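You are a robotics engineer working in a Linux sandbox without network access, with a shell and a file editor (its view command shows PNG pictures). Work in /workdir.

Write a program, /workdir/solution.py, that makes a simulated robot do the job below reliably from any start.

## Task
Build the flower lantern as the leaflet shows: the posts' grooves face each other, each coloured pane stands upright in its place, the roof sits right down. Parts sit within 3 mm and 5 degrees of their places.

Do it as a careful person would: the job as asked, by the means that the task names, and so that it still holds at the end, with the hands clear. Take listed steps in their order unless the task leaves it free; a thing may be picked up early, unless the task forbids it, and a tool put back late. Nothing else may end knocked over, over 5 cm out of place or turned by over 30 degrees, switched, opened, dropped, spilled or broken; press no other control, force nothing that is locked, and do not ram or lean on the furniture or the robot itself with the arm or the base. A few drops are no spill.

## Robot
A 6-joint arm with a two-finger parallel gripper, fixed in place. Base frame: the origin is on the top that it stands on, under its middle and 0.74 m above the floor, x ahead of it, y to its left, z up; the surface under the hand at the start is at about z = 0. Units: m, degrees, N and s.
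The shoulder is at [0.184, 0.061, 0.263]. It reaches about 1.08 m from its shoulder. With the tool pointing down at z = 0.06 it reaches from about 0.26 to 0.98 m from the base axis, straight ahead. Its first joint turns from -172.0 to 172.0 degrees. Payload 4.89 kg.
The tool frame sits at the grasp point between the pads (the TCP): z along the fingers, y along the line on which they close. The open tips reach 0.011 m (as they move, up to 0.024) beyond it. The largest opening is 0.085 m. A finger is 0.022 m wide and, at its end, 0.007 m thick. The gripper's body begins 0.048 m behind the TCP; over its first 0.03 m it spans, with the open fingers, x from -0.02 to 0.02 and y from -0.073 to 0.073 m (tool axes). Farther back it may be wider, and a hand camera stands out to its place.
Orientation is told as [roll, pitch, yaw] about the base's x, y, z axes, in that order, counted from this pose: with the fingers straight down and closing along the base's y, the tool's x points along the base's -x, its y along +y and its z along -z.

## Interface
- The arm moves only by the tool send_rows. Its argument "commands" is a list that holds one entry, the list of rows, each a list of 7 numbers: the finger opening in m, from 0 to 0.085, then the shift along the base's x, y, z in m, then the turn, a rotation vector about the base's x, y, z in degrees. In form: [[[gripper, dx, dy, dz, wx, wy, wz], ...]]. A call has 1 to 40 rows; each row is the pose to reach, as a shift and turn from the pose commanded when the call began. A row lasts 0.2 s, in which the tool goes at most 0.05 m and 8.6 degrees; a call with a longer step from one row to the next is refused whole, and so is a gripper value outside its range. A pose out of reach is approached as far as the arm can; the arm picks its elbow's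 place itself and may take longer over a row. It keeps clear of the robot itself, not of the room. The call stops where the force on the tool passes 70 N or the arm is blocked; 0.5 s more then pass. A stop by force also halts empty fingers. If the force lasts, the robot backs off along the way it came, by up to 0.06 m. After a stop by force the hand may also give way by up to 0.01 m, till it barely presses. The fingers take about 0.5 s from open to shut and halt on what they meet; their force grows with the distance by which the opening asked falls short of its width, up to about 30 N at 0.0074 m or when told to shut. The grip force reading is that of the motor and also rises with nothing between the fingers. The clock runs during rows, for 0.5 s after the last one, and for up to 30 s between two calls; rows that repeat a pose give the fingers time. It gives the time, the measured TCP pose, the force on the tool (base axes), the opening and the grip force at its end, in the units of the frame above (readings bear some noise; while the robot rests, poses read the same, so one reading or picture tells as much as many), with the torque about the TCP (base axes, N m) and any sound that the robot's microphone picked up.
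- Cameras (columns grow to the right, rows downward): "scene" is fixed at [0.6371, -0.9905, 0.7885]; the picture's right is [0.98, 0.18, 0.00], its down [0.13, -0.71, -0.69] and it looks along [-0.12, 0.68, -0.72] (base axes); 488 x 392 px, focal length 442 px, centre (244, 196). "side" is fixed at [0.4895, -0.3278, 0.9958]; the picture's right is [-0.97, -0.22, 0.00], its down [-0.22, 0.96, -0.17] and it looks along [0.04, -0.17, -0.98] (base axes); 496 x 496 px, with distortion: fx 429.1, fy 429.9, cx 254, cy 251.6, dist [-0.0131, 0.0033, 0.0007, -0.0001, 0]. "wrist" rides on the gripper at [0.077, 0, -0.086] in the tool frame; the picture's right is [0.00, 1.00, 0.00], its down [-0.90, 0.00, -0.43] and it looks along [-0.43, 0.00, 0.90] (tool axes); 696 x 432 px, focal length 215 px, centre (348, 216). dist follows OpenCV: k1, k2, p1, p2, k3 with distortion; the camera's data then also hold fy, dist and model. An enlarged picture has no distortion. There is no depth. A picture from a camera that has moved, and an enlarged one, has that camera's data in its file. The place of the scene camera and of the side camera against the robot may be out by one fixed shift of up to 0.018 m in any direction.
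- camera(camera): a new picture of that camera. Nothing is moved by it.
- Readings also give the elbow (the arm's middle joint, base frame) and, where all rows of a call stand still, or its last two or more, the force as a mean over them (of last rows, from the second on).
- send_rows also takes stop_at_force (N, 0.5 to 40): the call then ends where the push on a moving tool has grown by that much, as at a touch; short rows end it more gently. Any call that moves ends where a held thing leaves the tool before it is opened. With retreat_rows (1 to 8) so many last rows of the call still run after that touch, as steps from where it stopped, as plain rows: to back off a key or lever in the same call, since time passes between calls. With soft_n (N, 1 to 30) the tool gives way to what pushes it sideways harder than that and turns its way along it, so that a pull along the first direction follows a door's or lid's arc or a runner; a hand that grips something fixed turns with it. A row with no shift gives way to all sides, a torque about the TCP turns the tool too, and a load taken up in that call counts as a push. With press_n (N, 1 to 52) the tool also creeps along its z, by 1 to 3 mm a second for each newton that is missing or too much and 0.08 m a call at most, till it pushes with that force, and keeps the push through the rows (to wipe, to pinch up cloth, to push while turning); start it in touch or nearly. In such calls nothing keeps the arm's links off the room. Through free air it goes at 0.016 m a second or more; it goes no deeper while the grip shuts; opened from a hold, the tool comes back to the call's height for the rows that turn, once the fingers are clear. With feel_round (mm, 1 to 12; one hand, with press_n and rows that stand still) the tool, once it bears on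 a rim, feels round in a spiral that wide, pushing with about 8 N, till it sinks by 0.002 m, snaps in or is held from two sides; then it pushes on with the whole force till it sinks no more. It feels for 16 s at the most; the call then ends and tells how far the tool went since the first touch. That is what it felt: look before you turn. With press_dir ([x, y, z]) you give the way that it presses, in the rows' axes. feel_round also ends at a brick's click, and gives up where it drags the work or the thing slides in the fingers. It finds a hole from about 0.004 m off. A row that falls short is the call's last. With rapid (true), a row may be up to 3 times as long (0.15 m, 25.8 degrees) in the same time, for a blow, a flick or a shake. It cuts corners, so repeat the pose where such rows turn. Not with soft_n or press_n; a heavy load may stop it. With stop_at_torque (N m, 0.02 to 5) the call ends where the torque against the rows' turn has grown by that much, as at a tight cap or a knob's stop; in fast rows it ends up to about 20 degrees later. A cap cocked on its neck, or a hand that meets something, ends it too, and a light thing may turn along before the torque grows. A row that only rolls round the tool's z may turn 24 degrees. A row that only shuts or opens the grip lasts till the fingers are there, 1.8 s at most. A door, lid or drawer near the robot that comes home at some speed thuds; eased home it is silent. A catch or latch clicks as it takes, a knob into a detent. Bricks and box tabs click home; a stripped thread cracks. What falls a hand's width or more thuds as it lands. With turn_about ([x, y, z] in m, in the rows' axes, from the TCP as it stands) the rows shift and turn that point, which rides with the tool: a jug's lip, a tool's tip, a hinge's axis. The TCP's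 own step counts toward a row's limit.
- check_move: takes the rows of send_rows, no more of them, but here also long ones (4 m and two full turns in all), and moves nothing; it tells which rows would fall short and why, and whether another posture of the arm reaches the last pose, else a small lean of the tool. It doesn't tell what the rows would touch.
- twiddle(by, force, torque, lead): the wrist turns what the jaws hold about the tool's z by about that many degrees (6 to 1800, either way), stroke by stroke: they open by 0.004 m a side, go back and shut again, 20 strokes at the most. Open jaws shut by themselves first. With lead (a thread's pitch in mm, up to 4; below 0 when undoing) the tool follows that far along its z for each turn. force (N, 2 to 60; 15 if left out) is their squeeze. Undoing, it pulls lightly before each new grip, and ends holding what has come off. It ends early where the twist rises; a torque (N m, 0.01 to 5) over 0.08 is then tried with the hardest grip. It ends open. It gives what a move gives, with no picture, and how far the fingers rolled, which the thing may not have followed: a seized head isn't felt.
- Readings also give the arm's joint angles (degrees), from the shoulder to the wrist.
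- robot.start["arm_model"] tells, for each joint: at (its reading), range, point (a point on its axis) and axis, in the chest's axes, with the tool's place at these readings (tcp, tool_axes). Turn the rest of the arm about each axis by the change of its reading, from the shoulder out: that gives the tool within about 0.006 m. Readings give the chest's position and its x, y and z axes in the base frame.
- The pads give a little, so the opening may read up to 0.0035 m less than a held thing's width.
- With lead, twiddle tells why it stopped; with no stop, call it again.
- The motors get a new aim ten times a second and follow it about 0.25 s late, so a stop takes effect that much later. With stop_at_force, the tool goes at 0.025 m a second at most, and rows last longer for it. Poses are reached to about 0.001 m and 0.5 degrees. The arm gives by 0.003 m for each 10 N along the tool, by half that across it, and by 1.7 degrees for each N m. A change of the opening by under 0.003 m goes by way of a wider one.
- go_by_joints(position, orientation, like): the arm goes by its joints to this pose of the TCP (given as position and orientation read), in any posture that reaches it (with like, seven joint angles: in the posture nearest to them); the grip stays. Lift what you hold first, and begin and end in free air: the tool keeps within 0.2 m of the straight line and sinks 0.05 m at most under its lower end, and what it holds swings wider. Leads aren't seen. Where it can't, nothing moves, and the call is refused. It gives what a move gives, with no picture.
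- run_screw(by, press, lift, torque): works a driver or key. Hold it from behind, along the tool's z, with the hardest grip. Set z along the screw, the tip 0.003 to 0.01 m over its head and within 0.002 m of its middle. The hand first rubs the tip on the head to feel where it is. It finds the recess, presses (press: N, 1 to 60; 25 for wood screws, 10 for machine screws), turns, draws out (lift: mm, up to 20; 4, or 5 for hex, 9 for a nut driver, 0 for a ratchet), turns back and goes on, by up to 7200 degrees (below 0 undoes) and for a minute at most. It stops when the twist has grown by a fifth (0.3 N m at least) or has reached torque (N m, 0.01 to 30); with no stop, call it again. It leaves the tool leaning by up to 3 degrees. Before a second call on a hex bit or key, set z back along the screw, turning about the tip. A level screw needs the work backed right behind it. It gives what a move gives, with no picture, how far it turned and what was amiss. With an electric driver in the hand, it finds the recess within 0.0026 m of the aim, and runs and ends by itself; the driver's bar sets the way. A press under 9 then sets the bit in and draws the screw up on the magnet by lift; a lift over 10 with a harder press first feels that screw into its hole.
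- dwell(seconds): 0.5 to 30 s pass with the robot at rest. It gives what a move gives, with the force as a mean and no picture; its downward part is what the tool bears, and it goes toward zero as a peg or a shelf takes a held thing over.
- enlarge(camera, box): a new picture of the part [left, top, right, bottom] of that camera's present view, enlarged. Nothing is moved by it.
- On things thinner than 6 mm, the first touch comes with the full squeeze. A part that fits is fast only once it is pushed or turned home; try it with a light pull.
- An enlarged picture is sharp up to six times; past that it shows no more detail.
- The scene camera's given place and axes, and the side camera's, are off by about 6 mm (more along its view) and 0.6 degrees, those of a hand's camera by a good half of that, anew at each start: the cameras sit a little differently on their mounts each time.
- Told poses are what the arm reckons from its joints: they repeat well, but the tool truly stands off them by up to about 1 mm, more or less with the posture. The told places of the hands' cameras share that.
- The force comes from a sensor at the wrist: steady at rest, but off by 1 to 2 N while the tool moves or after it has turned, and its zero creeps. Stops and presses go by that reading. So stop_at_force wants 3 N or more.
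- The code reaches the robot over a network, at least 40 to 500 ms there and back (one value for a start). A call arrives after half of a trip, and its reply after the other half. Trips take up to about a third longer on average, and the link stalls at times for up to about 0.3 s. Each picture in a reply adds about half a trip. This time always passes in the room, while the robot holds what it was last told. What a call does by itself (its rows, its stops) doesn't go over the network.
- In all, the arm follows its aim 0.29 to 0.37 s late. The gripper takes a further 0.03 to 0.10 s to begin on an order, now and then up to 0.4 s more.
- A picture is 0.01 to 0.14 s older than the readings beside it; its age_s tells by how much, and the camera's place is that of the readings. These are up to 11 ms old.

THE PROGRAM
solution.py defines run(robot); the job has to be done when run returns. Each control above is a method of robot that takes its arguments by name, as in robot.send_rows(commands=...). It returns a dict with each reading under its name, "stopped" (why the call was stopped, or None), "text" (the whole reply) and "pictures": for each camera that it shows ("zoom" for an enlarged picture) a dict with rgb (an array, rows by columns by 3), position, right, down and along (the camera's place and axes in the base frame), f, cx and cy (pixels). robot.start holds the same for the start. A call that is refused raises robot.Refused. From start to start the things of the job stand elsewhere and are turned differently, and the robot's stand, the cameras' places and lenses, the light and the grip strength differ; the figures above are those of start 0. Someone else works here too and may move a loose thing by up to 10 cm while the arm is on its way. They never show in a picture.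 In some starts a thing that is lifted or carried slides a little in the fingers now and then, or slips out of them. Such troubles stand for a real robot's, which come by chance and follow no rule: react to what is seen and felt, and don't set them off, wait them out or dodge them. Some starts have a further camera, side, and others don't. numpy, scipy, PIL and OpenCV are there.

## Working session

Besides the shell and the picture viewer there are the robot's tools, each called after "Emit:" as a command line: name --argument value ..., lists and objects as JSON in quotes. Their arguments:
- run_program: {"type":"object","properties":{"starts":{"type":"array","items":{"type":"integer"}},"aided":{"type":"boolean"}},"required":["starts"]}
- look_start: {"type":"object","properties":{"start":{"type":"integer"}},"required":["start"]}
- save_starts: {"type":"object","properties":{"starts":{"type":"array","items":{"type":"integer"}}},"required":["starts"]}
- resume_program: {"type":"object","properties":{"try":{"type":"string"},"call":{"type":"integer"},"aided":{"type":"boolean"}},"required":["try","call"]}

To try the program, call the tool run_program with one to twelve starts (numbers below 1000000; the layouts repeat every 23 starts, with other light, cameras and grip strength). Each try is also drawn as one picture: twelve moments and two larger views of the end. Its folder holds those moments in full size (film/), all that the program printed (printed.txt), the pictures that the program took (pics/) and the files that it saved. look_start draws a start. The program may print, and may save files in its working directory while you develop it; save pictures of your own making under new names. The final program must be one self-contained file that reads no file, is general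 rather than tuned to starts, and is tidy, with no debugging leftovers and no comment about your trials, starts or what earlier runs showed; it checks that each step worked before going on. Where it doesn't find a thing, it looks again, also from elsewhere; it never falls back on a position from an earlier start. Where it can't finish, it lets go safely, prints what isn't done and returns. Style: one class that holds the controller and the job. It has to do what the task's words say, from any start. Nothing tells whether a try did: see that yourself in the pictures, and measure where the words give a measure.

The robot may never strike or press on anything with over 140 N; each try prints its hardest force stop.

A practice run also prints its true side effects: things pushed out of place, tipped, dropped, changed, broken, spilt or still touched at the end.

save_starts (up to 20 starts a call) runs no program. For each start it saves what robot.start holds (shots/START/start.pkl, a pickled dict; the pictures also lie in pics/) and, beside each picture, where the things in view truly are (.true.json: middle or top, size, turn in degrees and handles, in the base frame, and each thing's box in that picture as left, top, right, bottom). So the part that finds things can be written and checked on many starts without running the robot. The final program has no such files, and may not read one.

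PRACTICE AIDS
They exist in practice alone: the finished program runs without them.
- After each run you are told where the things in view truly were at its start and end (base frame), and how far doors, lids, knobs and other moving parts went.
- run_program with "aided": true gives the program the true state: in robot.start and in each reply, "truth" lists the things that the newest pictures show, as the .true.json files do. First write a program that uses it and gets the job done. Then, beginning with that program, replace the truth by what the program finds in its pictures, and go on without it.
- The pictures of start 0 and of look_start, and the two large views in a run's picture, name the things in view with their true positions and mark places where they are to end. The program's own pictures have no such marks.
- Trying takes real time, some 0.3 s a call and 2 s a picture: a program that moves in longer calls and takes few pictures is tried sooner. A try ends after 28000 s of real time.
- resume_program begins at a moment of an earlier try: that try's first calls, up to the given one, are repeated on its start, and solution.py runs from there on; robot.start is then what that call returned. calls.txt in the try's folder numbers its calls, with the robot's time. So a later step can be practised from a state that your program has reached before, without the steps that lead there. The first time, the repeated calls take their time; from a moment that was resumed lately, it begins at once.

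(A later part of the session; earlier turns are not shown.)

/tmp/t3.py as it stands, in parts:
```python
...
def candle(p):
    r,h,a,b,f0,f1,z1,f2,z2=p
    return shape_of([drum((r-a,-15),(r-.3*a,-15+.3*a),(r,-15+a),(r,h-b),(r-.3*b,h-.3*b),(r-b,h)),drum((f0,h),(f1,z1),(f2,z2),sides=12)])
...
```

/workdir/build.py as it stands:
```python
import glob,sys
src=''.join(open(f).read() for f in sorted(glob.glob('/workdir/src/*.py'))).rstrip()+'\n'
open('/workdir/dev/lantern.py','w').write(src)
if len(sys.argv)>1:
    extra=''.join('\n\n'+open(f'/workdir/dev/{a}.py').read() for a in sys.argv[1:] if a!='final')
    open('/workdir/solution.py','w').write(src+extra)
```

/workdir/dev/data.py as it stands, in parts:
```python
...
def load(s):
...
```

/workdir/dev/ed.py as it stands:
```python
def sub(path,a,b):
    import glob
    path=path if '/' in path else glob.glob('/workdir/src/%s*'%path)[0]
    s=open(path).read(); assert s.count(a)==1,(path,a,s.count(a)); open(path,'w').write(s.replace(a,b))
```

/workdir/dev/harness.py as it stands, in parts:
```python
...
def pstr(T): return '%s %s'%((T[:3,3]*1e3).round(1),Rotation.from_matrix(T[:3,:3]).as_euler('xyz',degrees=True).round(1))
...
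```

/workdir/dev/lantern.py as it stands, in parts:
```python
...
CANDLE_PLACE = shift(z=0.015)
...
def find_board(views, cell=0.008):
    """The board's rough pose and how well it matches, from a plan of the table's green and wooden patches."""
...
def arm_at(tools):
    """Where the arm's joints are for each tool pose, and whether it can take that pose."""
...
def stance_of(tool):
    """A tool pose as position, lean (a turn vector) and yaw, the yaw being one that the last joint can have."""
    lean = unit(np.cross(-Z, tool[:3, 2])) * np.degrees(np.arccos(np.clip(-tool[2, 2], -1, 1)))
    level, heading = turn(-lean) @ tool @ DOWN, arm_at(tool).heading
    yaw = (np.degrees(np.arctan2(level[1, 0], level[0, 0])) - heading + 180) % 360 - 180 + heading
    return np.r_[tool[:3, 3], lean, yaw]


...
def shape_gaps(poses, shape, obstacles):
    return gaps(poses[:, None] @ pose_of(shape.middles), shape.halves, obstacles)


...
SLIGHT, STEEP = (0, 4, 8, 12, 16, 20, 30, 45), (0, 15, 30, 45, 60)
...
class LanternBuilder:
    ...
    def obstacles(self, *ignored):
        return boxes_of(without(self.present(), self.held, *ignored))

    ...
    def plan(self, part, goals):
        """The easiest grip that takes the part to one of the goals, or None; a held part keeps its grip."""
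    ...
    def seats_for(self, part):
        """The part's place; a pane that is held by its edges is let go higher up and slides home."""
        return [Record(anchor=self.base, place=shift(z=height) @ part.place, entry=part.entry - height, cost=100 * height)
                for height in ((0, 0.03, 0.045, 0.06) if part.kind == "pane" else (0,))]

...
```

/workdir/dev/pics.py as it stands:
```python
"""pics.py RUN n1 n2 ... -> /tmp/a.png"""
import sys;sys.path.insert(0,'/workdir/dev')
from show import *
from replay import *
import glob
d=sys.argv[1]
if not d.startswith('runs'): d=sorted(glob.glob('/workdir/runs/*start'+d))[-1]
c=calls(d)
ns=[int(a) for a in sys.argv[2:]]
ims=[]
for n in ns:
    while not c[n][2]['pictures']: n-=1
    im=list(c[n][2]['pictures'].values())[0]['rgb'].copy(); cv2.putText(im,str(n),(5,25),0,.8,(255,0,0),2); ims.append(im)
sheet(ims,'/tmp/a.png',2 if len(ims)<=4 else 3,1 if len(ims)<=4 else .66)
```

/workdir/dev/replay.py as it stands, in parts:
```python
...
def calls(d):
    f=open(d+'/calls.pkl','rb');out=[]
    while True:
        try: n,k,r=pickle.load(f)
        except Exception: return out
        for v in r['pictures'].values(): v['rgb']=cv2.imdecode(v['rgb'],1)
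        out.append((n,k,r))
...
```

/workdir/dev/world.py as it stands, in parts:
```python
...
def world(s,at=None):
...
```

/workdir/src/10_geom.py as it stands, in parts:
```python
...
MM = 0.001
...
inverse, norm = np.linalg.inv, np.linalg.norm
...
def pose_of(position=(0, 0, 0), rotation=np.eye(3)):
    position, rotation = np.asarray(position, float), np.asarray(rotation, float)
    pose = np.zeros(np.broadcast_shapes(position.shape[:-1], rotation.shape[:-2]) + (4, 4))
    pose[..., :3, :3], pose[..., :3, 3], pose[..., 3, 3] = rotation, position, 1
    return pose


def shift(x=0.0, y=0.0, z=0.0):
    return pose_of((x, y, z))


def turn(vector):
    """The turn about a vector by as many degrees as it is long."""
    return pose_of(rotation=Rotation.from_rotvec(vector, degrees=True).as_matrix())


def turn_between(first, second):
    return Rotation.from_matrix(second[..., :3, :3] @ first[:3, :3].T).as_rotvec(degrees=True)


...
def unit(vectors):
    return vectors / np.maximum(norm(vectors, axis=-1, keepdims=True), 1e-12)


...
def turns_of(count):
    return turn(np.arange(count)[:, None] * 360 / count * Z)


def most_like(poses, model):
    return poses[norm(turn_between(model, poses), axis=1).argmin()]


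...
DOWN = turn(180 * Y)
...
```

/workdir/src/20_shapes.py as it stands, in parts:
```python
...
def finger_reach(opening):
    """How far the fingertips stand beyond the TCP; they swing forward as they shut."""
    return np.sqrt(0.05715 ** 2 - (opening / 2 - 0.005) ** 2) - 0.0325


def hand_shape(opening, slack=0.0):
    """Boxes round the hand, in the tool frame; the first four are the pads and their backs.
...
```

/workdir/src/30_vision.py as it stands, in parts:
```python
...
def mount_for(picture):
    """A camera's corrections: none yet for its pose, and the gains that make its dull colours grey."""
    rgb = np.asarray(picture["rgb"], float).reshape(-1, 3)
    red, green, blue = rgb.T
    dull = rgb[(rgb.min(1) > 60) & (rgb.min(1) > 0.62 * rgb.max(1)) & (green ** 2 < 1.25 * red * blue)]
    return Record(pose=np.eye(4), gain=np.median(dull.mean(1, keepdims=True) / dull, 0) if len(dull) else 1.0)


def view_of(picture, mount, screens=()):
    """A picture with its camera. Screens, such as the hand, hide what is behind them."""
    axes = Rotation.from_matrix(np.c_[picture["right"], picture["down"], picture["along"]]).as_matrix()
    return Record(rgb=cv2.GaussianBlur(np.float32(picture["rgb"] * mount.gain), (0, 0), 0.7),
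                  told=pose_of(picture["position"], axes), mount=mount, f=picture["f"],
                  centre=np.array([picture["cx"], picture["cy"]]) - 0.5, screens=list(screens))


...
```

```bash
cd /workdir && cat > /tmp/w3.py <<'E'
import sys,time;sys.path.insert(0,'dev')
from world import *
j=world(6);c=j.candle;c.pose=most_like(c.pose@turns_of(360),j.board.pose)
obs=j.obstacles(c);hand=hand_shape(.038,.003)
out=[]
P=[];L=[]
for yaw,lean,roll,x,depth in itertools.product(range(0,360,15),range(-20,21,2),(0,5,-5,10,-10,15,-15),(-5,0,5),(21,15,11)):
    ahead = (depth / 2 - 11 * abs(np.sin(np.radians(lean)))) * MM / np.cos(np.radians(lean))
    P.append(c.pose@turn(yaw*Z)@shift(x*MM,0,.015)@DOWN@shift(z=depth*MM/2)@turn(roll*X)@turn(lean*Y)@shift(z=ahead-finger_reach(.038)));L.append((yaw,lean,roll,x,depth))
P=np.array(P);L=np.array(L);a=arm_at(P)
tw=np.degrees(np.arccos(np.clip((P[:, :3, 0] * a.link).sum(1), -1, 1)))
ok=a.able&(tw<170);P,L,tw,sp=P[ok],L[ok],tw[ok],a.span[ok]
g=shape_gaps(P,hand,obs)*1e3
for name,m in (('roll0 d15+',(L[:,2]==0)&(L[:,4]>11)),('roll0',L[:,2]==0),('any d15+',L[:,4]>11)):
    print(name)
    for k in np.nonzero(m)[0][np.argsort(-g[m].min(1))[:5]]: print(L[k],tw[k].round(),sp[k].round(3),g[k].round())
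E
python /tmp/w3.py; grep -h "plan candle" runs/010_start282/log.txt; python - <<'E'
import pickle
for s in (6,75,121,167,190,213,29,52,98):
    st=pickle.load(open(f'/workdir/shots/{s}/start.pkl','rb'))
    m=st['arm_model']
    print(s,st['chest position'],[j['point'] for j in m['joints']][:2] if 'joints' in m else str(m)[:300], [j['range'] for j in m['joints']][-1])
E
```

```text
roll0 d15+
[165   8   0   0  15] 168.0 0.811 [15. 15. 20. 22. 21. 34.  9.  6. 24.  3. 40. 40.]
[195   8   0   0  15] 161.0 0.809 [15. 15. 22. 20. 33. 15.  4.  5. 24.  3. 40. 40.]
[165  10   0  -5  15] 168.0 0.808 [15. 15. 22. 22. 24. 33.  9.  7. 22.  3. 40. 40.]
[165  10   0  -5  21] 168.0 0.808 [ 9.  9. 16. 16. 24. 33.  9.  7. 16.  2. 40. 40.]
[165  12   0  -5  15] 168.0 0.8 [15. 15. 22. 22. 22. 33.  8.  4. 20.  2. 40. 40.]
roll0
[165   8   0   0  11] 168.0 0.811 [19. 19. 21. 26. 21. 35.  9.  6. 28.  7. 40. 40.]
[165  10   0  -5  11] 168.0 0.807 [19. 19. 25. 26. 24. 38.  9.  8. 26.  5. 40. 40.]
[195  10   0  -5  11] 161.0 0.805 [19. 19. 26. 25. 35. 18.  6.  5. 26.  5. 40. 40.]
[195   8   0   0  11] 161.0 0.809 [19. 19. 26. 21. 32. 15.  4.  5. 28.  7. 40. 40.]
[165   8   0   0  15] 168.0 0.811 [15. 15. 20. 22. 21. 34.  9.  6. 24.  3. 40. 40.]
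any d15+
[195  12  15  -5  15] 159.0 0.811 [ 8. 20. 13. 27. 39. 19.  6. 12. 11.  5. 40. 40.]
[ 0 -8  5 -5 15] 3.0 0.806 [12. 17. 19. 25. 22. 22. 10.  6. 20. 40. 17.  5.]
[  0 -10  10   0  15] 3.0 0.805 [10. 18. 16. 27. 23. 25. 11.  7. 16. 40. 12.  5.]
[  0 -14  10   5  15] 3.0 0.794 [10. 18. 16. 27. 25. 26.  9.  5. 12. 40.  6.  5.]
[  0 -10  10   5  15] 3.0 0.81 [10. 18. 16. 27. 26. 30. 16. 12. 16. 40. 12.  5.]
#29 plan candle cost 4.6 w 0.038 rooms [0.88 4.  ] pick [ -6.  -5. -53.] to base [ 0.  0. 15.] [   0.    0. -165.] lean 8 Traceback (most recent call last):
  File "<stdin>", line 5, in <module>
KeyError: 'joints'
```

```bash
cd /workdir && python - <<'E'
import pickle
for s in (6,75,121):
    st=pickle.load(open(f'/workdir/shots/{s}/start.pkl','rb'))
    m=st['arm_model']
    print(s,st['chest position'],st['joint angles'], {k:v for k,v in m.items()} if s==6 else '')
E
python - <<'E'
import sys;sys.path.insert(0,'/workdir/dev')
from show import *
from replay import *
c=calls('/workdir/runs/010_start284')
for n,k,r in c[:40]:
    if 'position' in r:
        T=pose_of(r['position'],Rotation.from_euler('xyz',r['orientation'],degrees=True).as_matrix())@DOWN
        print((stance_of(T)[6]-arm_at(T).heading).round(),r['joint angles'][-1],end=' | ')
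E
```

```text
6 [-0.0001, -0.0001, 0.2631] [-78.4, -7.1, 0.0, 115.2, 108.2, 90.0, -78.5] {'at': [-78.42, -7.12, 0.0, 115.2, 108.18, 89.98, -78.46], 'range': [[-170.0, 170.0], [-95.0, 112.0], [0.0, 0.0], [2.0, 164.0], [-66.0, 273.0], [-170.0, 170.0], [-175.0, 175.0]], 'point': [[0.06, 0.0, 0.0], [0.1952, 0.0277, 0.0], [0.1952, 0.0277, 0.0], [0.0563, 0.053, 0.4218], [0.1311, -0.312, 0.3001], [0.2555, -0.2865, 0.3001], [0.2757, -0.3847, 0.2002]], 'axis': [[0.0, 0.0, 1.0], [0.9796, 0.2008, 0.0], [0.0, 0.0, 0.0], [0.9796, 0.2008, 0.0], [-0.9796, -0.2008, 0.0], [-0.2008, 0.9796, -0.0017], [0.0006, -0.0016, -1.0]], 'slides': [False, False, False, False, False, False, False], 'tcp': [0.2758, -0.3849, 0.0582], 'tool_axes': [[-1.0, -0.0008, -0.0006], [-0.0008, 1.0, -0.0016], [0.0006, -0.0016, -1.0]]}
75 [-0.0001, 0.0002, 0.2629] [-30.8, 14.8, 0.0, 99.7, 114.5, 90.1, -30.8] 
121 [0.0002, 0.0, 0.263] [-65.1, 1.2, 0.0, 110.9, 112.1, 90.0, -65.1] 
91.0 -90.7 | 91.0 -90.7 | 102.0 -102.1 | 117.0 -115.3 | 105.0 -106.0 | 84.0 -83.6 | 4.0 -3.6 | 62.0 -59.1 | 106.0 -107.5 | 1.0 0.7 | -82.0 80.7 | -44.0 45.7 | 33.0 -31.5 | 21.0 -18.0 | 17.0 -16.6 | 4.0 -3.7 | -3.0 2.4 | -3.0 2.4 | -4.0 3.3 | -4.0 3.3 | -4.0 3.0 | -4.0 3.3 | -4.0 3.2 | -4.0 3.2 | 
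```

```bash
cd /workdir && PYTHONPATH=dev python - <<'E'
from ed import sub
sub('50','''        (0.038, turns_of(24), [shift(z=0.015) @ DOWN], {21: 0, 15: 2}, SLIGHT),
        (0.038, turns_of(24), [shift(x, 0, 0.015) @ DOWN for x in (-0.005, 0.005)], {21: 1, 15: 2.5}, range(0, 20, 2)),
''','''        (0.038, turns_of(72), [shift(z=0.015) @ DOWN], {21: 0, 15: 2}, SLIGHT),
''')
sub('50','(0, 4, 8, 12, 16, 20, 30, 45)','(0, 4, 8, 10, 12, 16, 20, 30, 45)')
sub('60','(twist < 150)','(twist < 160)')
sub('60','lying = 12 + 3 * pose[:3, 2] @ unit(pose[:3, 3])','lying = 12 + 4 * abs(pose[:3, 2] @ unit(pose[:3, 3]))')
sub('60','upright, or else lying with its top toward the robot.','upright, or else lying side on to the robot.')
E
python build.py; cat > /tmp/w4.py <<'E'
import sys,time;sys.path.insert(0,'dev')
from world import *
rng=np.random.default_rng(0)
for s in (6,38,14,3):
  r=[]
  for k in range(12):
    j=world(s); j=world(s,j.board.pose[:2,3]+rng.normal(size=2)*.002)
    j.candle.pose=shift(*rng.normal(size=2)*.0015)@most_like(j.candle.pose@turns_of(360),j.board.pose)
    j.candle.place=CANDLE_PLACE
    p=j.plan(j.candle,j.seats_for(j.candle)); r.append(p and round(float(p.rooms[0])*1e3,1))
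  print(s,r,stance_of(j.candle.pose@p.grip)[[3,4,6]].round(),pstr(p.grip@DOWN))
E
python /tmp/w4.py
```

```text
6 [3.0, 4.3, 1.6, 1.2, 3.3, 1.9, 0.7, 1.0, 2.9, 4.4, 4.5, 5.2] [ -6.  -5. -50.] [-1.9  0.2 18.2] [ 0. -8. -5.]
38 [6.9, 4.8, 5.8, 4.9, 3.1, 5.4, 5.7, 4.0, 6.2, 4.2, 4.6, 4.9] [ -6.  -6. -45.] [-1.9  0.  18.2] [ 0. -8.  0.]
14 [9.2, 7.5, 6.5, 6.9, 6.2, 6.8, 7.6, 7.7, 7.2, 7.9, 7.7, 8.1] [ 14. -14.  45.] [-0.  -5.4 19.3] [  0. -20.  90.]
3 [8.9, 8.9, 7.4, 8.2, 7.6, 7.3, 9.2, 9.5, 9.1, 9.5, 7.3, 9.8] [  -0.    0. -130.] [-0.   0.  16.9] [  0.  -0. -85.]
```

```bash
cd /workdir && PYTHONPATH=dev python - <<'E'
from ed import sub
sub('50','{21: 0, 15: 2}, SLIGHT','{21: 0, 15: 2, 11: 4}, SLIGHT')
E
python build.py harness; cat > /tmp/w5.py <<'E'
import sys,time,os;sys.path.insert(0,'dev')
from world import *
r=[]
for s in sorted(map(int,os.listdir('shots'))):
    st=pickle.load(open(f'shots/{s}/start.pkl','rb'))
    sc,B=find_board([view_of(q,mount_for(q)) for q in st['pictures'].values()])
    try: j=world(s); r.append((s,round(float(sc),2),int(norm((B-j.board.pose)[:2,3])*1e3),int(norm(turn_between(B,j.board.pose)))))
    except IndexError: r.append((s,round(float(sc),2)))
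print(r)
E
python /tmp/w5.py; python dev/replay.py runs/010_start286 | cut -c1-150 | tail -8; python dev/replay.py runs/010_start290 | cut -c1-150 | tail -5
```

```text
[(0, 1.93, 4, 0), (1, 1.82, 7, 0), (2, 1.77, 3, 0), (3, 1.76, 5, 0), (4, 1.81, 8, 0), (5, 1.93, 2, 0), (6, 1.83, 4, 0), (7, 1.8, 10, 0), (8, 1.85, 1, 0), (9, 1.93, 2, 0), (10, 1.84, 7, 0), (11, 1.88, 2, 0), (12, 1.74, 10, 0), (13, 1.98, 4, 0), (14, 2.03, 10, 0), (15, 1.77, 8, 0), (16, 1.76, 7, 0), (17, 1.81, 5, 0), (18, 1.88, 5, 0), (19, 1.91, 7, 0), (20, 1.91, 4, 0), (21, 1.93, 1, 0), (22, 1.66, 8, 0), (29, 1.96, 11, 0), (38, 1.97, 2, 0), (52, 2.04, 4, 0), (61, 1.83, 5, 0), (75, 1.72, 7, 0), (84, 2.02, 2, 0), (98, 1.96, 3, 0), (107, 1.99, 2, 0), (121, 1.88, 4, 0), (130, 1.81, 10, 0), (144, 2.05, 4, 0), (153, 1.84, 2, 0), (167, 1.92, 4, 0), (176, 1.91, 5, 0), (190, 1.83, 4, 0), (199, 1.82, 2, 0), (213, 1.93, 4, 0), (222, 1.43, 10, 0), (236, 1.99, 3, 0), (245, 1.81, 13, 0)]
#3 locate_board [ 527.1 -534.2    0. ] [  0.    0.  -44.9] 
#9 calibrate mount [0.7 3.5 6.3] [ 0.1 -0.2 -0.1] board [ 530.  -530.2   -0.5] [  0.    0.  -44.9][0.61 0.63] 
#9 guesses base 2 [ -0.7 -55.2  44.1] [  0.   -0.  -90.1] | [ -0.6 -55.2  44. ] [  0.   -0.  -90.1] 
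#9 guesses roof 4 [-140.3   71.8   23.4] [-0.   0.  90.1] | [-140.3   71.8   23.4] [-0.   0.  90.1] 
#9 guesses candle 2 [  7.6 109.2  24.3] [  0.    0.  152.4] | [  7.8 110.7  22.8] [ -3.9  -0.9 154.8] (3s)
diverged/ended at 17
#37 guesses candle 4 [-187.1 -132.9   23.7] [ -0.    0.  115.4] | [-187.  -132.9   23.9] [  -0.     0.  -178.6] (4s)
#43 recognise candle True [-187.3 -133.2   23.2] [ 0.  -0.   0.4] [0.65] 
#43 plan candle cost 3.3 w 0.038 rooms [6.55 4.  ] pick [ 10. -12.  40.] to base [ 0.  0. 15.] [  0.   0. -60.] lean 16 
candle: it is no longer where it was
diverged/ended at 47
```

```bash
cd /workdir && PYTHONPATH=dev python - <<'E'
from ed import sub
sub('60','if score > 0.25:\n                self.face','if score > 0.8:\n                self.face')
E
python build.py harness
```

```text
(no output)
```

Emit:
run_program --starts '[299,305,314,313,311,318]'

```text
start 299: the program ran to its end; ended at 516 s after 315 calls; force stops 0; side effects: none; picture: runs/011_start299/film.png
truly, at the start (base frame, m): lantern post middle [0.371, -0.287, 0.08], turned 45.0 degrees; lantern post middle [0.413, -0.33, 0.08], turned -45.0 degrees; lantern post middle [0.416, -0.241, 0.08], turned -135.0 degrees; lantern post middle [0.459, -0.284, 0.08], turned 135.0 degrees; pink flower pane middle [0.752, -0.528, 0.067], turned -45.0 degrees; yellow flower pane middle [0.675, -0.605, 0.067], turned -45.0 degrees; green flower pane middle [0.791, -0.489, 0.067], turned -45.0 degrees; blue flower pane middle [0.713, -0.566, 0.067], turned -45.0 degrees; battery candle middle [0.517, -0.609, 0.024], turned 115.0 degrees; lantern roof middle [0.552, -0.24, 0.038], turned -45.0 degrees; lantern base middle [0.561, -0.429, 0.029], turned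 -45.0 degrees; lantern work board middle [0.6, -0.39, 0.017], turned -45.0 degrees; lantern leaflet middle [0.856, -0.251, 0.133], turned -45.0 degrees
truly, at the end (base frame, m): lantern post middle [0.561, -0.489, 0.095], turned 45.0 degrees; lantern post middle [0.5, -0.428, 0.095], turned -45.0 degrees; lantern post middle [0.561, -0.368, 0.095], turned -135.0 degrees; lantern post middle [0.622, -0.428, 0.095], turned 135.0 degrees; pink flower pane middle [0.531, -0.459, 0.098], turned -45.0 degrees; yellow flower pane middle [0.592, -0.459, 0.098], turned -135.0 degrees; green flower pane middle [0.592, -0.398, 0.098], turned -45.0 degrees; blue flower pane middle [0.531, -0.398, 0.098], turned -135.0 degrees; battery candle middle [0.561, -0.429, 0.067], turned 114.0 degrees; lantern roof middle [0.562, -0.428, 0.182], turned -45.0 degrees; lantern base middle [0.561, -0.429, 0.029], turned -45.0 degrees; lantern work board middle [0.6, -0.39, 0.017], turned -45.0 degrees; lantern leaflet middle [0.856, -0.251, 0.133], turned -45.0 degrees
The lantern is built.
cpu 22

start 305: the program ran to its end; ended at 512 s after 305 calls; force stops 0; side effects: none; picture: runs/011_start305/film.png
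truly, at the start (base frame, m): lantern post middle [0.371, -0.287, 0.08], turned 45.0 degrees; lantern post middle [0.413, -0.33, 0.08], turned -45.0 degrees; lantern post middle [0.416, -0.241, 0.08], turned -135.0 degrees; lantern post middle [0.459, -0.284, 0.08], turned 135.0 degrees; pink flower pane middle [0.752, -0.528, 0.067], turned -45.0 degrees; yellow flower pane middle [0.675, -0.605, 0.067], turned -45.0 degrees; green flower pane middle [0.791, -0.489, 0.067], turned -45.0 degrees; blue flower pane middle [0.713, -0.566, 0.067], turned -45.0 degrees; battery candle middle [0.787, -0.617, 0.033], turned 0.0 degrees; lantern roof middle [0.552, -0.24, 0.038], turned -45.0 degrees; lantern base middle [0.561, -0.429, 0.029], turned -45.0 degrees; lantern work board middle [0.6, -0.39, 0.017], turned -45.0 degrees
truly, at the end (base frame, m): lantern post middle [0.561, -0.489, 0.095], turned 45.0 degrees; lantern post middle [0.5, -0.428, 0.095], turned -45.0 degrees; lantern post middle [0.561, -0.368, 0.095], turned -134.0 degrees; lantern post middle [0.622, -0.428, 0.095], turned 135.0 degrees; pink flower pane middle [0.531, -0.459, 0.098], turned -45.0 degrees; yellow flower pane middle [0.592, -0.459, 0.098], turned -135.0 degrees; green flower pane middle [0.591, -0.398, 0.098], turned -45.0 degrees; blue flower pane middle [0.531, -0.399, 0.098], turned -135.0 degrees; battery candle middle [0.562, -0.428, 0.067], turned -1.0 degrees; lantern roof middle [0.561, -0.429, 0.182], turned -45.0 degrees; lantern base middle [0.561, -0.429, 0.029], turned -45.0 degrees; lantern work board middle [0.6, -0.39, 0.017], turned -45.0 degrees
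The lantern is built.
cpu 21

start 314: the program ran to its end; ended at 637 s after 982 calls; force stops 0; side effects: none; picture: runs/011_start314/film.png
truly, at the start (base frame, m): lantern post middle [0.3, -0.358, 0.08], turned 45.0 degrees; lantern post middle [0.342, -0.4, 0.08], turned -45.0 degrees; lantern post middle [0.346, -0.312, 0.08], turned -135.0 degrees; lantern post middle [0.388, -0.354, 0.08], turned 135.0 degrees; pink flower pane middle [0.682, -0.598, 0.067], turned -45.0 degrees; yellow flower pane middle [0.604, -0.676, 0.067], turned -45.0 degrees; green flower pane middle [0.721, -0.559, 0.067], turned -45.0 degrees; blue flower pane middle [0.643, -0.637, 0.067], turned -45.0 degrees; battery candle middle [0.684, -0.716, 0.033], turned 168.0 degrees; lantern roof middle [0.482, -0.31, 0.038], turned -45.0 degrees
truly, at the end (base frame, m): lantern post middle [0.56, -0.511, 0.095], turned 45.0 degrees; lantern post middle [0.342, -0.401, 0.08], turned -45.0 degrees; lantern post middle [0.346, -0.312, 0.08], turned -135.0 degrees; lantern post middle [0.621, -0.451, 0.095], turned 135.0 degrees; pink flower pane middle [0.682, -0.599, 0.067], turned -45.0 degrees; yellow flower pane middle [0.604, -0.676, 0.067], turned -45.0 degrees; green flower pane middle [0.721, -0.56, 0.067], turned -45.0 degrees; blue flower pane middle [0.643, -0.638, 0.067], turned -45.0 degrees; battery candle middle [0.561, -0.452, 0.067], turned 165.0 degrees; lantern roof middle [0.482, -0.311, 0.038], turned -45.0 degrees; lantern leaflet middle [0.722, -0.269, 0.133], turned -45.0 degrees; lantern base middle [0.561, -0.451, 0.029], turned -45.0 degrees; lantern work board middle [0.53, -0.461, 0.017], turned -45.0 degrees
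its place
post: it does not go into its place
post: it does not go into its place
post: it does not go into its place
post: it does not go into its place
Not done, because the post could not be fitted. Still to be fitted: post, post, post, green pane, blue pane, yellow pane, pink pane, roof.
cpu 38

start 313: the program ran to its end; ended at 464 s after 604 calls; force stops 0; side effects: none; picture: runs/011_start313/film.png
truly, at the start (base frame, m): lantern post middle [0.371, -0.287, 0.08], turned 45.0 degrees; lantern post middle [0.413, -0.33, 0.08], turned -45.0 degrees; lantern post middle [0.416, -0.241, 0.08], turned -135.0 degrees; lantern post middle [0.459, -0.284, 0.08], turned 135.0 degrees; pink flower pane middle [0.752, -0.528, 0.067], turned -45.0 degrees; yellow flower pane middle [0.675, -0.605, 0.067], turned -45.0 degrees; green flower pane middle [0.791, -0.489, 0.067], turned -45.0 degrees; blue flower pane middle [0.713, -0.566, 0.067], turned -45.0 degrees; battery candle middle [0.374, -0.351, 0.033], turned -40.0 degrees; lantern roof middle [0.552, -0.24, 0.038], turned -45.0 degrees; lantern leaflet middle [0.767, -0.157, 0.133], turned -45.0 degrees
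truly, at the end (base frame, m): lantern post middle [0.561, -0.489, 0.095], turned 45.0 degrees; lantern post middle [0.413, -0.329, 0.08], turned -45.0 degrees; lantern post middle [0.416, -0.241, 0.08], turned -135.0 degrees; lantern post middle [0.706, -0.393, 0.017], turned -127.0 degrees; pink flower pane middle [0.752, -0.527, 0.067], turned -45.0 degrees; yellow flower pane middle [0.675, -0.605, 0.067], turned -45.0 degrees; green flower pane middle [0.791, -0.489, 0.067], turned -45.0 degrees; blue flower pane middle [0.713, -0.566, 0.067], turned -45.0 degrees; battery candle middle [0.562, -0.428, 0.067], turned -100.0 degrees; lantern roof middle [0.552, -0.24, 0.038], turned -45.0 degrees; lantern leaflet middle [0.767, -0.157, 0.133], turned -45.0 degrees; lantern work board middle [0.6, -0.39, 0.017], turned -45.0 degrees; lantern base middle [0.561, -0.428, 0.029], turned -45.0 degrees
place
post: it does not go into its place
post: it does not go into its place
post: it does not go into its place
post: it does not go into its place
Not done, because there is no way to move the post. Still to be fitted: post, post, post, green pane, blue pane, yellow pane, pink pane, roof.
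cpu 29

start 311: the program ran to its end; ended at 502 s after 309 calls; force stops 0; side effects: none; picture: runs/011_start311/film.png
truly, at the start (base frame, m): lantern post middle [0.371, -0.287, 0.08], turned 45.0 degrees; lantern post middle [0.413, -0.33, 0.08], turned -45.0 degrees; lantern post middle [0.416, -0.241, 0.08], turned -135.0 degrees; lantern post middle [0.459, -0.284, 0.08], turned 135.0 degrees; pink flower pane middle [0.752, -0.528, 0.067], turned -45.0 degrees; yellow flower pane middle [0.675, -0.605, 0.067], turned -45.0 degrees; green flower pane middle [0.791, -0.489, 0.067], turned -45.0 degrees; blue flower pane middle [0.713, -0.566, 0.067], turned -45.0 degrees; battery candle middle [0.462, -0.487, 0.028], turned 123.0 degrees; lantern roof middle [0.552, -0.24, 0.038], turned -45.0 degrees; lantern leaflet middle [0.798, -0.199, 0.133], turned -44.0 degrees; lantern base middle [0.561, -0.429, 0.029], turned -45.0 degrees; lantern work board middle [0.6, -0.39, 0.017], turned -45.0 degrees
truly, at the end (base frame, m): lantern post middle [0.561, -0.489, 0.095], turned 45.0 degrees; lantern post middle [0.5, -0.428, 0.095], turned -45.0 degrees; lantern post middle [0.561, -0.368, 0.095], turned -135.0 degrees; lantern post middle [0.622, -0.429, 0.095], turned 135.0 degrees; pink flower pane middle [0.531, -0.459, 0.098], turned -46.0 degrees; yellow flower pane middle [0.592, -0.459, 0.098], turned -136.0 degrees; green flower pane middle [0.591, -0.398, 0.098], turned -45.0 degrees; blue flower pane middle [0.53, -0.398, 0.098], turned -135.0 degrees; battery candle middle [0.561, -0.428, 0.067], turned 123.0 degrees; lantern roof middle [0.561, -0.429, 0.182], turned -45.0 degrees; lantern base middle [0.561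, -0.428, 0.029], turned -45.0 degrees; lantern work board middle [0.6, -0.39, 0.017], turned -45.0 degrees; lantern leaflet middle [0.798, -0.199, 0.133], turned -44.0 degrees
The lantern is built.
cpu 23

start 318: the program ran to its end; ended at 471 s after 315 calls; force stops 0; side effects: none; picture: runs/011_start318/film.png
truly, at the start (base frame, m): lantern post middle [0.335, -0.393, 0.08], turned 45.0 degrees; lantern post middle [0.378, -0.436, 0.08], turned -45.0 degrees; lantern post middle [0.381, -0.347, 0.08], turned -135.0 degrees; lantern post middle [0.424, -0.39, 0.08], turned 135.0 degrees; pink flower pane middle [0.717, -0.634, 0.067], turned -45.0 degrees; yellow flower pane middle [0.639, -0.711, 0.067], turned -45.0 degrees; green flower pane middle [0.756, -0.595, 0.067], turned -45.0 degrees; blue flower pane middle [0.678, -0.672, 0.067], turned -45.0 degrees; battery candle middle [0.607, -0.598, 0.033], turned 139.0 degrees; lantern roof middle [0.517, -0.346, 0.038], turned -45.0 degrees; lantern leaflet middle [0.759, -0.287, 0.133], turned -45.0 degrees
truly, at the end (base frame, m): lantern post middle [0.526, -0.595, 0.095], turned 45.0 degrees; lantern post middle [0.465, -0.535, 0.095], turned -45.0 degrees; lantern post middle [0.526, -0.474, 0.095], turned -135.0 degrees; lantern post middle [0.587, -0.534, 0.095], turned 135.0 degrees; pink flower pane middle [0.495, -0.565, 0.098], turned -45.0 degrees; yellow flower pane middle [0.557, -0.565, 0.098], turned -135.0 degrees; green flower pane middle [0.556, -0.504, 0.098], turned -45.0 degrees; blue flower pane middle [0.496, -0.505, 0.098], turned -135.0 degrees; battery candle middle [0.526, -0.534, 0.067], turned 138.0 degrees; lantern roof middle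 [0.526, -0.535, 0.182], turned -45.0 degrees; lantern base middle [0.526, -0.535, 0.029], turned -45.0 degrees; lantern work board middle [0.565, -0.496, 0.017], turned -45.0 degrees
The lantern is built.
cpu 22
```

```bash
cd /workdir && sed -n '17,75p' runs/011_start314/log.txt | cut -c1-150; echo; grep -n -m3 "does not go" runs/011_start313/log.txt
```

```text
#29 plan candle cost 2.6 w 0.038 rooms [5.6 4. ] pick [ -6.  -6. -45.] to base [ 0.  0. 15.] [0. 0. 0.] lean 8 
#31 still_there candle [289.1 -71.   23.4] [-0.  -0.   0.3] [0.88 0.88] 
#33 still_there candle [289.2 -71.   23.2] [-0.  -0.   0.2] [0.78 0.86] 
#37 pick candle w 0.0372 grip [ -0.6   0.  -18.3] [0. 8. 0.] 
#41 check_hold [0.76 0.76] grip [ -0.8  -0.2 -19.5] [ 0.   8.1 -0. ] off [-0.7 -0.5 34.6] [ 0.2  0.2 -0.1] 
#46 check_hold [0.77 0.77] grip [ -1.    0.2 -19.8] [ 0.1  8.1 -0. ] off [ 0.  -0.1 14.6] [ 0.2  0.3 -0.1] 
   #49 stopped in row 3: the force on the tool changed by as much a [] [0.4901, -0.4981, 0.0759] 80.0
#51 put candle off [ 0.3 -0.  -0.8] [ 0.2  0.2 -0.1] 
#55 sits_right candle True [0.83 0.83] off [ 0.1 -0.2  0.1] [-0.   0.  -0.3] base [ -0.2 -55.   43. ] [-0.  -0.  -0.1] 
#55 plan post cost 0.1 w 0.016 rooms [10. 10.] pick [  0.   0. -44.] to base [ 43.  -43.   51.5] [ 0.  0. 90.] lean 0 
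#57 still_there post [-234.6  -90.3   79. ] [-0.   0.  90.5] [0.68 0.68] 
#59 still_there post [-234.5  -90.4   78.9] [-0.   0.  90.2] [0.67 0.67] 
#63 pick post w 0.0160 grip [ -0.    0.  -56.1] [ 0.  0. 90.] 
#67 check_hold [0.78 0.74] grip [ -0.2   0.2 -56.6] [-0.   0.1 90. ] off [-0.3  0.4 45.6] [-0.1  0.4  0.1] 
#72 check_hold [0.74 0.71] grip [ -0.1   0.1 -56.5] [-0.   0.1 90. ] off [ 0.1 -0.3 25. ] [-0.1  0.4  0.1] 
   #76 stopped in row 5: the force on the tool changed by as much a [] [0.4912, -0.5598, 0.1494] 115.5
#78 put post off [ 0.1  0.1 -0.8] [-0.3  0.3  0.1] 
#82 sits_right post True [0.62 0.62] off [ 0.1  0.3 -0.4] [0. 0. 1.] base [ -0.1 -55.1  43.2] [ 0.  -0.  -0.1] 
#82 sits_right candle True [0.83 0.83] off [ 0.  -0.1  0.3] [-0.   0.   0.3] base [ -0.1 -55.1  43.2] [ 0.  -0.  -0.1] 
#82 plan post cost 0.0 w 0.016 rooms [10. 10.] pick [  0.   0. -44.] to base [43.  43.  51.5] [  0.   0. 180.] lean 0 
#84 still_there post [-175.2  -25.    79.6] [   0.     0.  -179.7] [0.66 0.66] 
#86 still_there post [-175.1  -25.2   79.5] [   0.     0.  -179.9] [0.68 0.58] 
#90 pick post w 0.0160 grip [ -0.   -0.  -56.1] [   0.   -0. -180.] 
#94 check_hold [0.63 0.88] grip [  0.6   0.2 -53.5] [ -0.4   0.1 180. ] off [-0.3 -0.1 48.6] [-0.4 -0.   0.1] 
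   #96 stopped in row 2: the force on the tool changed by as much a [] [0.5514, -0.4989, 0.1746] 143.6
#99 check_hold [0.55 0.88] grip [  0.5   0.3 -47.2] [ -0.3  -0.  179.9] off [ 0.2  0.3 33.8] [-0.3 -0.1  0.1] 
   #100 stopped in row 2: the force on the tool changed by as much a [] [0.5514, -0.4989, 0.1746] 145.2
#103 check_hold [0.56 0.86] grip [  0.5   0.3 -47.1] [ -0.3   0.1 180. ] off [ 0.3  0.3 34.1] [-0.3 -0.1  0.1] 
   #106 stopped in row 3: the force on the tool changed by as much a [] [0.5516, -0.4979, 0.1745] 149.2
#109 check_hold [0.56 0.84] grip [  0.6   0.4 -44.4] [  -0.2    0.1 -179.9] off [ 0.7 -0.2 36.7] [ 0.1  0.1 -0.3] 
   #110 stopped in row 2: the force on the tool changed by as much a [] [0.5517, -0.4981, 0.1745] 150.8
#113 check_hold [0.57 0.85] grip [  0.3   0.3 -44.2] [  -0.1    0.  -180. ] off [ 0.7 -0.2 36.9] [ 0.1 -0.  -0.3] 
   #115 stopped in row 3: the force on the tool changed by as much a [] [0.553, -0.4989, 0.1746] 153.9
   #116 stopped in row 3: the force on the tool changed by as much a [] [0.5529, -0.4988, 0.1745] 155.0
#119 check_hold [0.6  0.86] grip [  0.5  -0.  -38. ] [ -0.2  -0.  180. ] off [-0.8 -0.4 43.2] [ 0.1 -0.1  0.1] 
   #120 stopped in row 2: the force on the tool changed by as much a [] [0.5529, -0.4989, 0.1745] 156.6
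#123 check_hold [0.6  0.85] grip [  0.4  -0.  -38.1] [ -0.1   0.  180. ] off [-0.9 -0.3 43.3] [ 0.1 -0.   0.1] 
   #125 stopped in row 3: the force on the tool changed by as much a [] [0.552, -0.499, 0.1749] 159.2
   #126 stopped in row 3: the force on the tool changed by as much a [] [0.5517, -0.499, 0.1749] 160.3
#129 check_hold [0.6  0.84] grip [  0.5   0.2 -38.4] [  -0.3    0.  -180. ] off [-0.2  0.3 43.4] [-0.1  0.2  0.2] 
   #130 stopped in row 2: the force on the tool changed by as much a [] [0.5522, -0.4993, 0.1749] 161.9
#133 check_hold [0.6  0.83] grip [  0.4   0.4 -38.3] [ -0.2   0.1 180. ] off [-0.7  0.2 43.6] [ 0.1 -0.2  0.1] 
   #135 stopped in row 3: the force on the tool changed by as much a [] [0.5516, -0.4983, 0.1748] 164.5
   #136 stopped in row 2: the force on the tool changed by as much a [] [0.5518, -0.4984, 0.1746] 165.6
#139 check_hold [0.61 0.83] grip [  0.4   0.1 -38.2] [ -0.2   0.  180. ] off [ 0.2  0.  43.3] [0.1 0.1 0.1] 
   #140 stopped in row 3: the force on the tool changed by as much a [] [0.5517, -0.4984, 0.1746] 167.3
#143 check_hold [0.62 0.83] grip [  0.4   0.2 -38.2] [  -0.2    0.  -180. ] off [ 0.2  0.1 43.3] [0.  0.1 0.1] 
   #145 stopped in row 3: the force on the tool changed by as much a [] [0.5517, -0.4985, 0.1746] 169.9
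   #146 stopped in row 2: the force on the tool changed by as much a [] [0.5519, -0.4985, 0.1746] 170.9
#149 check_hold [0.61 0.84] grip [  0.5   0.2 -38.1] [  -0.3    0.  -180. ] off [ 0.1  0.1 43.4] [0.1 0.  0.1] 
   #150 stopped in row 2: the force on the tool changed by as much a [] [0.552, -0.4986, 0.1746] 172.6
#153 check_hold [0.61 0.84] grip [  0.4   0.2 -37.9] [  -0.2    0.1 -180. ] off [-0.1  0.1 43.5] [0.1 0.  0.2] 
   #155 stopped in row 3: the force on the tool changed by as much a [] [0.5525, -0.4994, 0.1745] 175.1
   #156 stopped in row 2: the force on the tool changed by as much a [] [0.5517, -0.4987, 0.1744] 176.2
#159 check_hold [0.61 0.84] grip [  0.4   0.3 -38.2] [  -0.2    0.  -180. ] off [-0.1  0.1 43. ] [ 0.1  0.3 -0.2] 
   #160 stopped in row 3: the force on the tool changed by as much a [] [0.5518, -0.4989, 0.1744] 177.9
#163 check_hold [0.6  0.84] grip [  0.3   0.2 -38. ] [  -0.2    0.  -180. ] off [-0.2  0.2 43.2] [ 0.   0.2 -0.3] 
post: it does not go into its place
#164 plan post cost 0.3 w 0.016 rooms [10. 10.] pick [  0.  -0. -45.] to board [60.  70.  76.5] [  0.   0. 180.] lean 0 

63:post: it does not go into its place
94:post: it does not go into its place
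125:post: it does not go into its place
```

```bash
cd /workdir && python dev/pics.py 314 65 92 97 98 101 102; grep -v "check_hold\|stopped in" runs/011_start314/log.txt | sed -n '33,70p' | cut -c1-150
```

```text
#90 pick post w 0.0160 grip [ -0.   -0.  -56.1] [   0.   -0. -180.] 
post: it does not go into its place
#164 plan post cost 0.3 w 0.016 rooms [10. 10.] pick [  0.  -0. -45.] to board [60.  70.  76.5] [  0.   0. 180.] lean 0 
post: it does not go into its place
#238 plan post cost 0.0 w 0.016 rooms [10. 10.] pick [  0.   0. -45.] to board [60.  70.  76.5] [  0.   0. 180.] lean 0 
post: it does not go into its place
#312 plan post cost 0.0 w 0.016 rooms [10. 10.] pick [  0.   0. -45.] to board [60.  70.  76.5] [  0.   0. 180.] lean 0 
post: it does not go into its place
#386 plan post cost 0.0 w 0.016 rooms [10. 10.] pick [ -0.   0. -46.] to board [60.  70.  76.5] [  0.   0. 180.] lean 0 
post: it does not go into its place
#460 plan post cost 0.0 w 0.016 rooms [10. 10.] pick [  0.   0. -45.] to board [60.  70.  76.5] [  0.   0. 180.] lean 0 
post: it does not go into its place
#534 plan post cost 0.0 w 0.016 rooms [10. 10.] pick [ -0.  -0. -45.] to board [60.  70.  76.5] [  0.   0. 180.] lean 0 
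post: it does not go into its place
#608 plan post cost 0.0 w 0.016 rooms [10. 10.] pick [  0.   0. -45.] to board [60.  70.  76.5] [  0.   0. 180.] lean 0 
post: it does not go into its place
#682 plan post cost 0.0 w 0.016 rooms [10. 10.] pick [  0.   0. -45.] to board [60.  70.  76.5] [  0.   0. 180.] lean 0 
post: it does not go into its place
#756 plan post cost 0.0 w 0.016 rooms [10. 10.] pick [  0.   0. -45.] to board [60.  70.  76.5] [  0.   0. 180.] lean 0 
post: it does not go into its place
#830 plan post cost 0.0 w 0.016 rooms [10. 10.] pick [  0.   0. -45.] to board [60.  70.  76.5] [  0.   0. 180.] lean 0 
post: it does not go into its place
#904 plan post cost 0.0 w 0.016 rooms [10. 10.] pick [  0.   0. -45.] to board [60.  70.  76.5] [  0.   0. 180.] lean 0 
post: it does not go into its place
Not done, because the post could not be fitted. Still to be fitted: post, post, post, green pane, blue pane, yellow pane, pink pane, roof.
cpu 38
```

View /tmp/a.png

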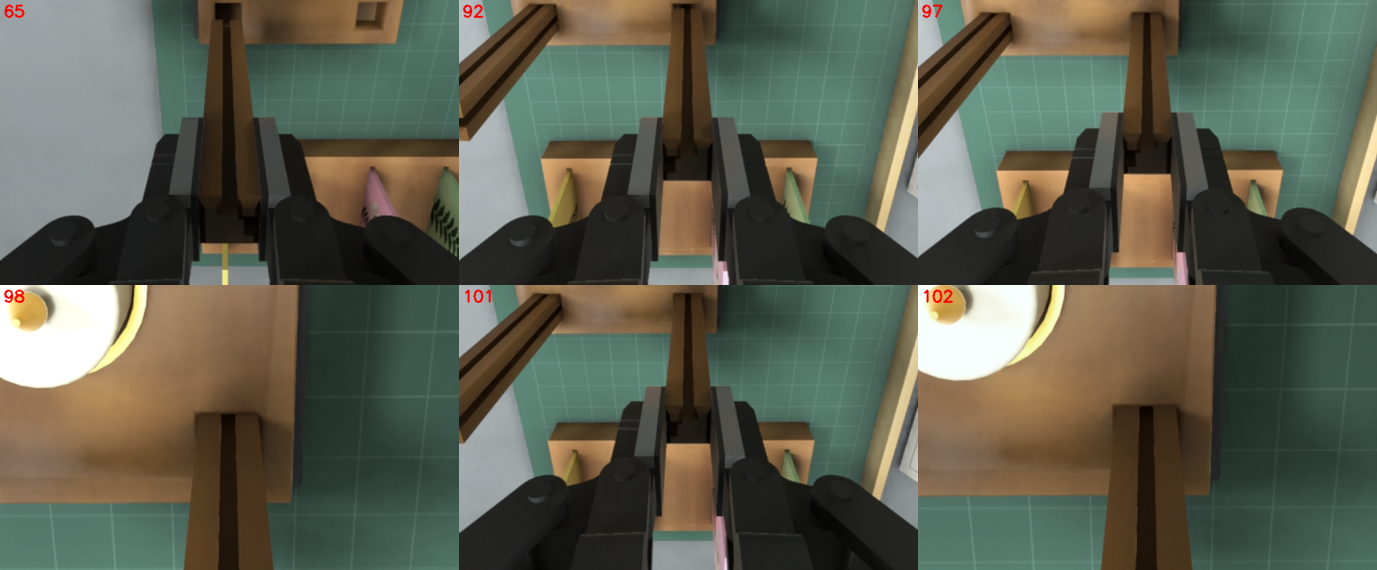

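```bash
cd /workdir && sed -n '30,50p' runs/011_start313/log.txt | cut -c1-150; grep -v "check_hold\|stopped in row" runs/011_start313/log.txt | tail -22 | cut -c1-170
```

```text
#67 check_hold [0.77 0.82] grip [  1.   -0.2 -56.2] [-0.3  0.1 90. ] off [ 0.6 -1.5 45.6] [-0.3 -0.  -0.3] 
#72 check_hold [0.76 0.83] grip [  1.   -0.1 -56.2] [-0.3  0.  90. ] off [-0.7 -0.4 24.2] [ 0.1 -0.5 -0.3] 
   #76 stopped in row 4: the force on the tool changed by as much a [] [0.56, -0.4892, 0.1507] 115.7
#78 put post off [-0.7  0.2 -0.4] [ 0.1 -0.5 -0.3] 
#82 sits_right post True [0.66 0.67] off [ 0.3  0.1 -0.2] [0.  0.  0.6] base [ -0.4 -55.1  43.1] [ 0.  -0.  -0.1] 
#82 sits_right candle True [0.81 0.81] off [ 0.  -0.  -0.2] [-0.   0.   0.5] base [ -0.4 -55.1  43.1] [ 0.  -0.  -0.1] 
#82 plan post cost 0.0 w 0.016 rooms [10. 10.] pick [  0.  -0. -45.] to base [43.  43.  51.5] [  0.   0. 180.] lean 0 
#84 still_there post [-175.4  -24.9   79. ] [  0.   0. 180.] [0.72 0.73] 
#86 still_there post [-175.4  -24.9   78.4] [  0.    0.  179.9] [0.74 0.69] 
#90 pick post w 0.0159 grip [ -0.   -0.  -56.1] [   0.   -0. -180.] 
#94 check_hold [0.68 0.89] grip [ -0.6  -0.1 -51.6] [   0.2   -0.1 -179.9] off [ 0.7  1.  51.1] [ 0.4 -0.1  0. ] 
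#99 check_hold [0.65 0.86] grip [ -0.8  -0.3 -59.8] [ -0.1  -0.2 179.9] off [ 0.9  0.1 16.5] [ 0.1 -0.3 -0.2] 
   #100 stopped in row 4: the force on the tool changed by as much a [] [0.6233, -0.4283, 0.168] 146.4
#103 check_hold [0.62 0.87] grip [ -1.4  -0.3 -55.5] [ -0.   -0.5 180. ] off [ 0.7 -0.  18.1] [ 0.2 -0.8 -0.1] 
#109 check_hold [0.59 0.85] grip [ -0.8  -0.3 -55.9] [   0.1    0.1 -180. ] off [ 0.9 -0.1 24.8] [ 0.1  0.9 -0. ] 
   #111 stopped in row 4: the force on the tool changed by as much a [] [0.6213, -0.4262, 0.1682] 154.3
#114 check_hold [0.62 0.84] grip [ -0.8  -0.5 -59.7] [   0.2   -0.  -180. ] off [ 1.7 -0.2 14.2] [ 0.1  1.  -0.1] 
#120 check_hold [0.63 0.87] grip [ -1.1  -0.4 -56.1] [   0.3   -0.3 -179.9] off [-0.1 -0.  30.4] [ 0.2 -0.7  0.3] 
   #122 stopped in row 4: the force on the tool changed by as much a [] [0.6251, -0.4301, 0.1683] 162.6
#125 check_hold [0.6  0.84] grip [ -1.9  -0.3 -54.6] [   0.3   -0.4 -179.9] off [-1.4 -0.  19.4] [ 0.2 -0.5  0.3] 
#131 check_hold [0.6  0.87] grip [ -1.6  -0.3 -55.4] [   0.2   -0.2 -180. ] off [-1.1  1.  24.3] [-0.4  0.1 -0.3] 
#86 still_there post [-175.4  -24.9   78.4] [  0.    0.  179.9] [0.74 0.69] 
#90 pick post w 0.0159 grip [ -0.   -0.  -56.1] [   0.   -0. -180.] 
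post: it does not go into its place
#169 plan post cost 0.3 w 0.016 rooms [10. 10.] pick [ -0.  -0. -45.] to board [60.  70.  76.5] [  0.   0. 180.] lean 0 
post: it does not go into its place
#243 plan post cost 0.0 w 0.016 rooms [10. 10.] pick [ -0.   0. -45.] to board [60.  70.  76.5] [  0.   0. 180.] lean 0 
post: it does not go into its place
#317 plan post cost 0.0 w 0.016 rooms [10. 10.] pick [  0.  -0. -45.] to board [60.  70.  76.5] [  0.   0. 180.] lean 0 
post: it does not go into its place
#391 plan post cost 0.0 w 0.016 rooms [10. 10.] pick [  0.   0. -44.] to board [60.  70.  76.5] [  0.   0. 180.] lean 0 
post: it does not go into its place
#465 plan post cost 0.0 w 0.016 rooms [10. 10.] pick [  0.   0. -45.] to board [60.  70.  76.5] [  0.   0. 180.] lean 0 
post: it does not go into its place
#539 plan post cost 0.0 w 0.016 rooms [10. 10.] pick [  0.   0. -45.] to board [60.  70.  76.5] [  0.   0. 180.] lean 0 
#583 put post off [-0.1 -0.3  1.1] [0.1 0.3 0.2] 
#589 recognise post False [61.4 72.6 76.4] [ -1.    5.1 -90.6] [0.06 0.06 0.06 0.06 0.06] 
#597 guesses post 1 [74.2 69.7 19.9] [89.8  0.1 90.6] 
#603 recognise post True [74.2 69.8 19.4] [ 28.9 -89.8 151.7] [0.68 0.68 0.7  0.64 0.62 0.61 0.63 0.69 0.68] 
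#603 plan None 
#603 plan None 
Not done, because there is no way to move the post. Still to be fitted: post, post, post, green pane, blue pane, yellow pane, pink pane, roof.
cpu 29
```

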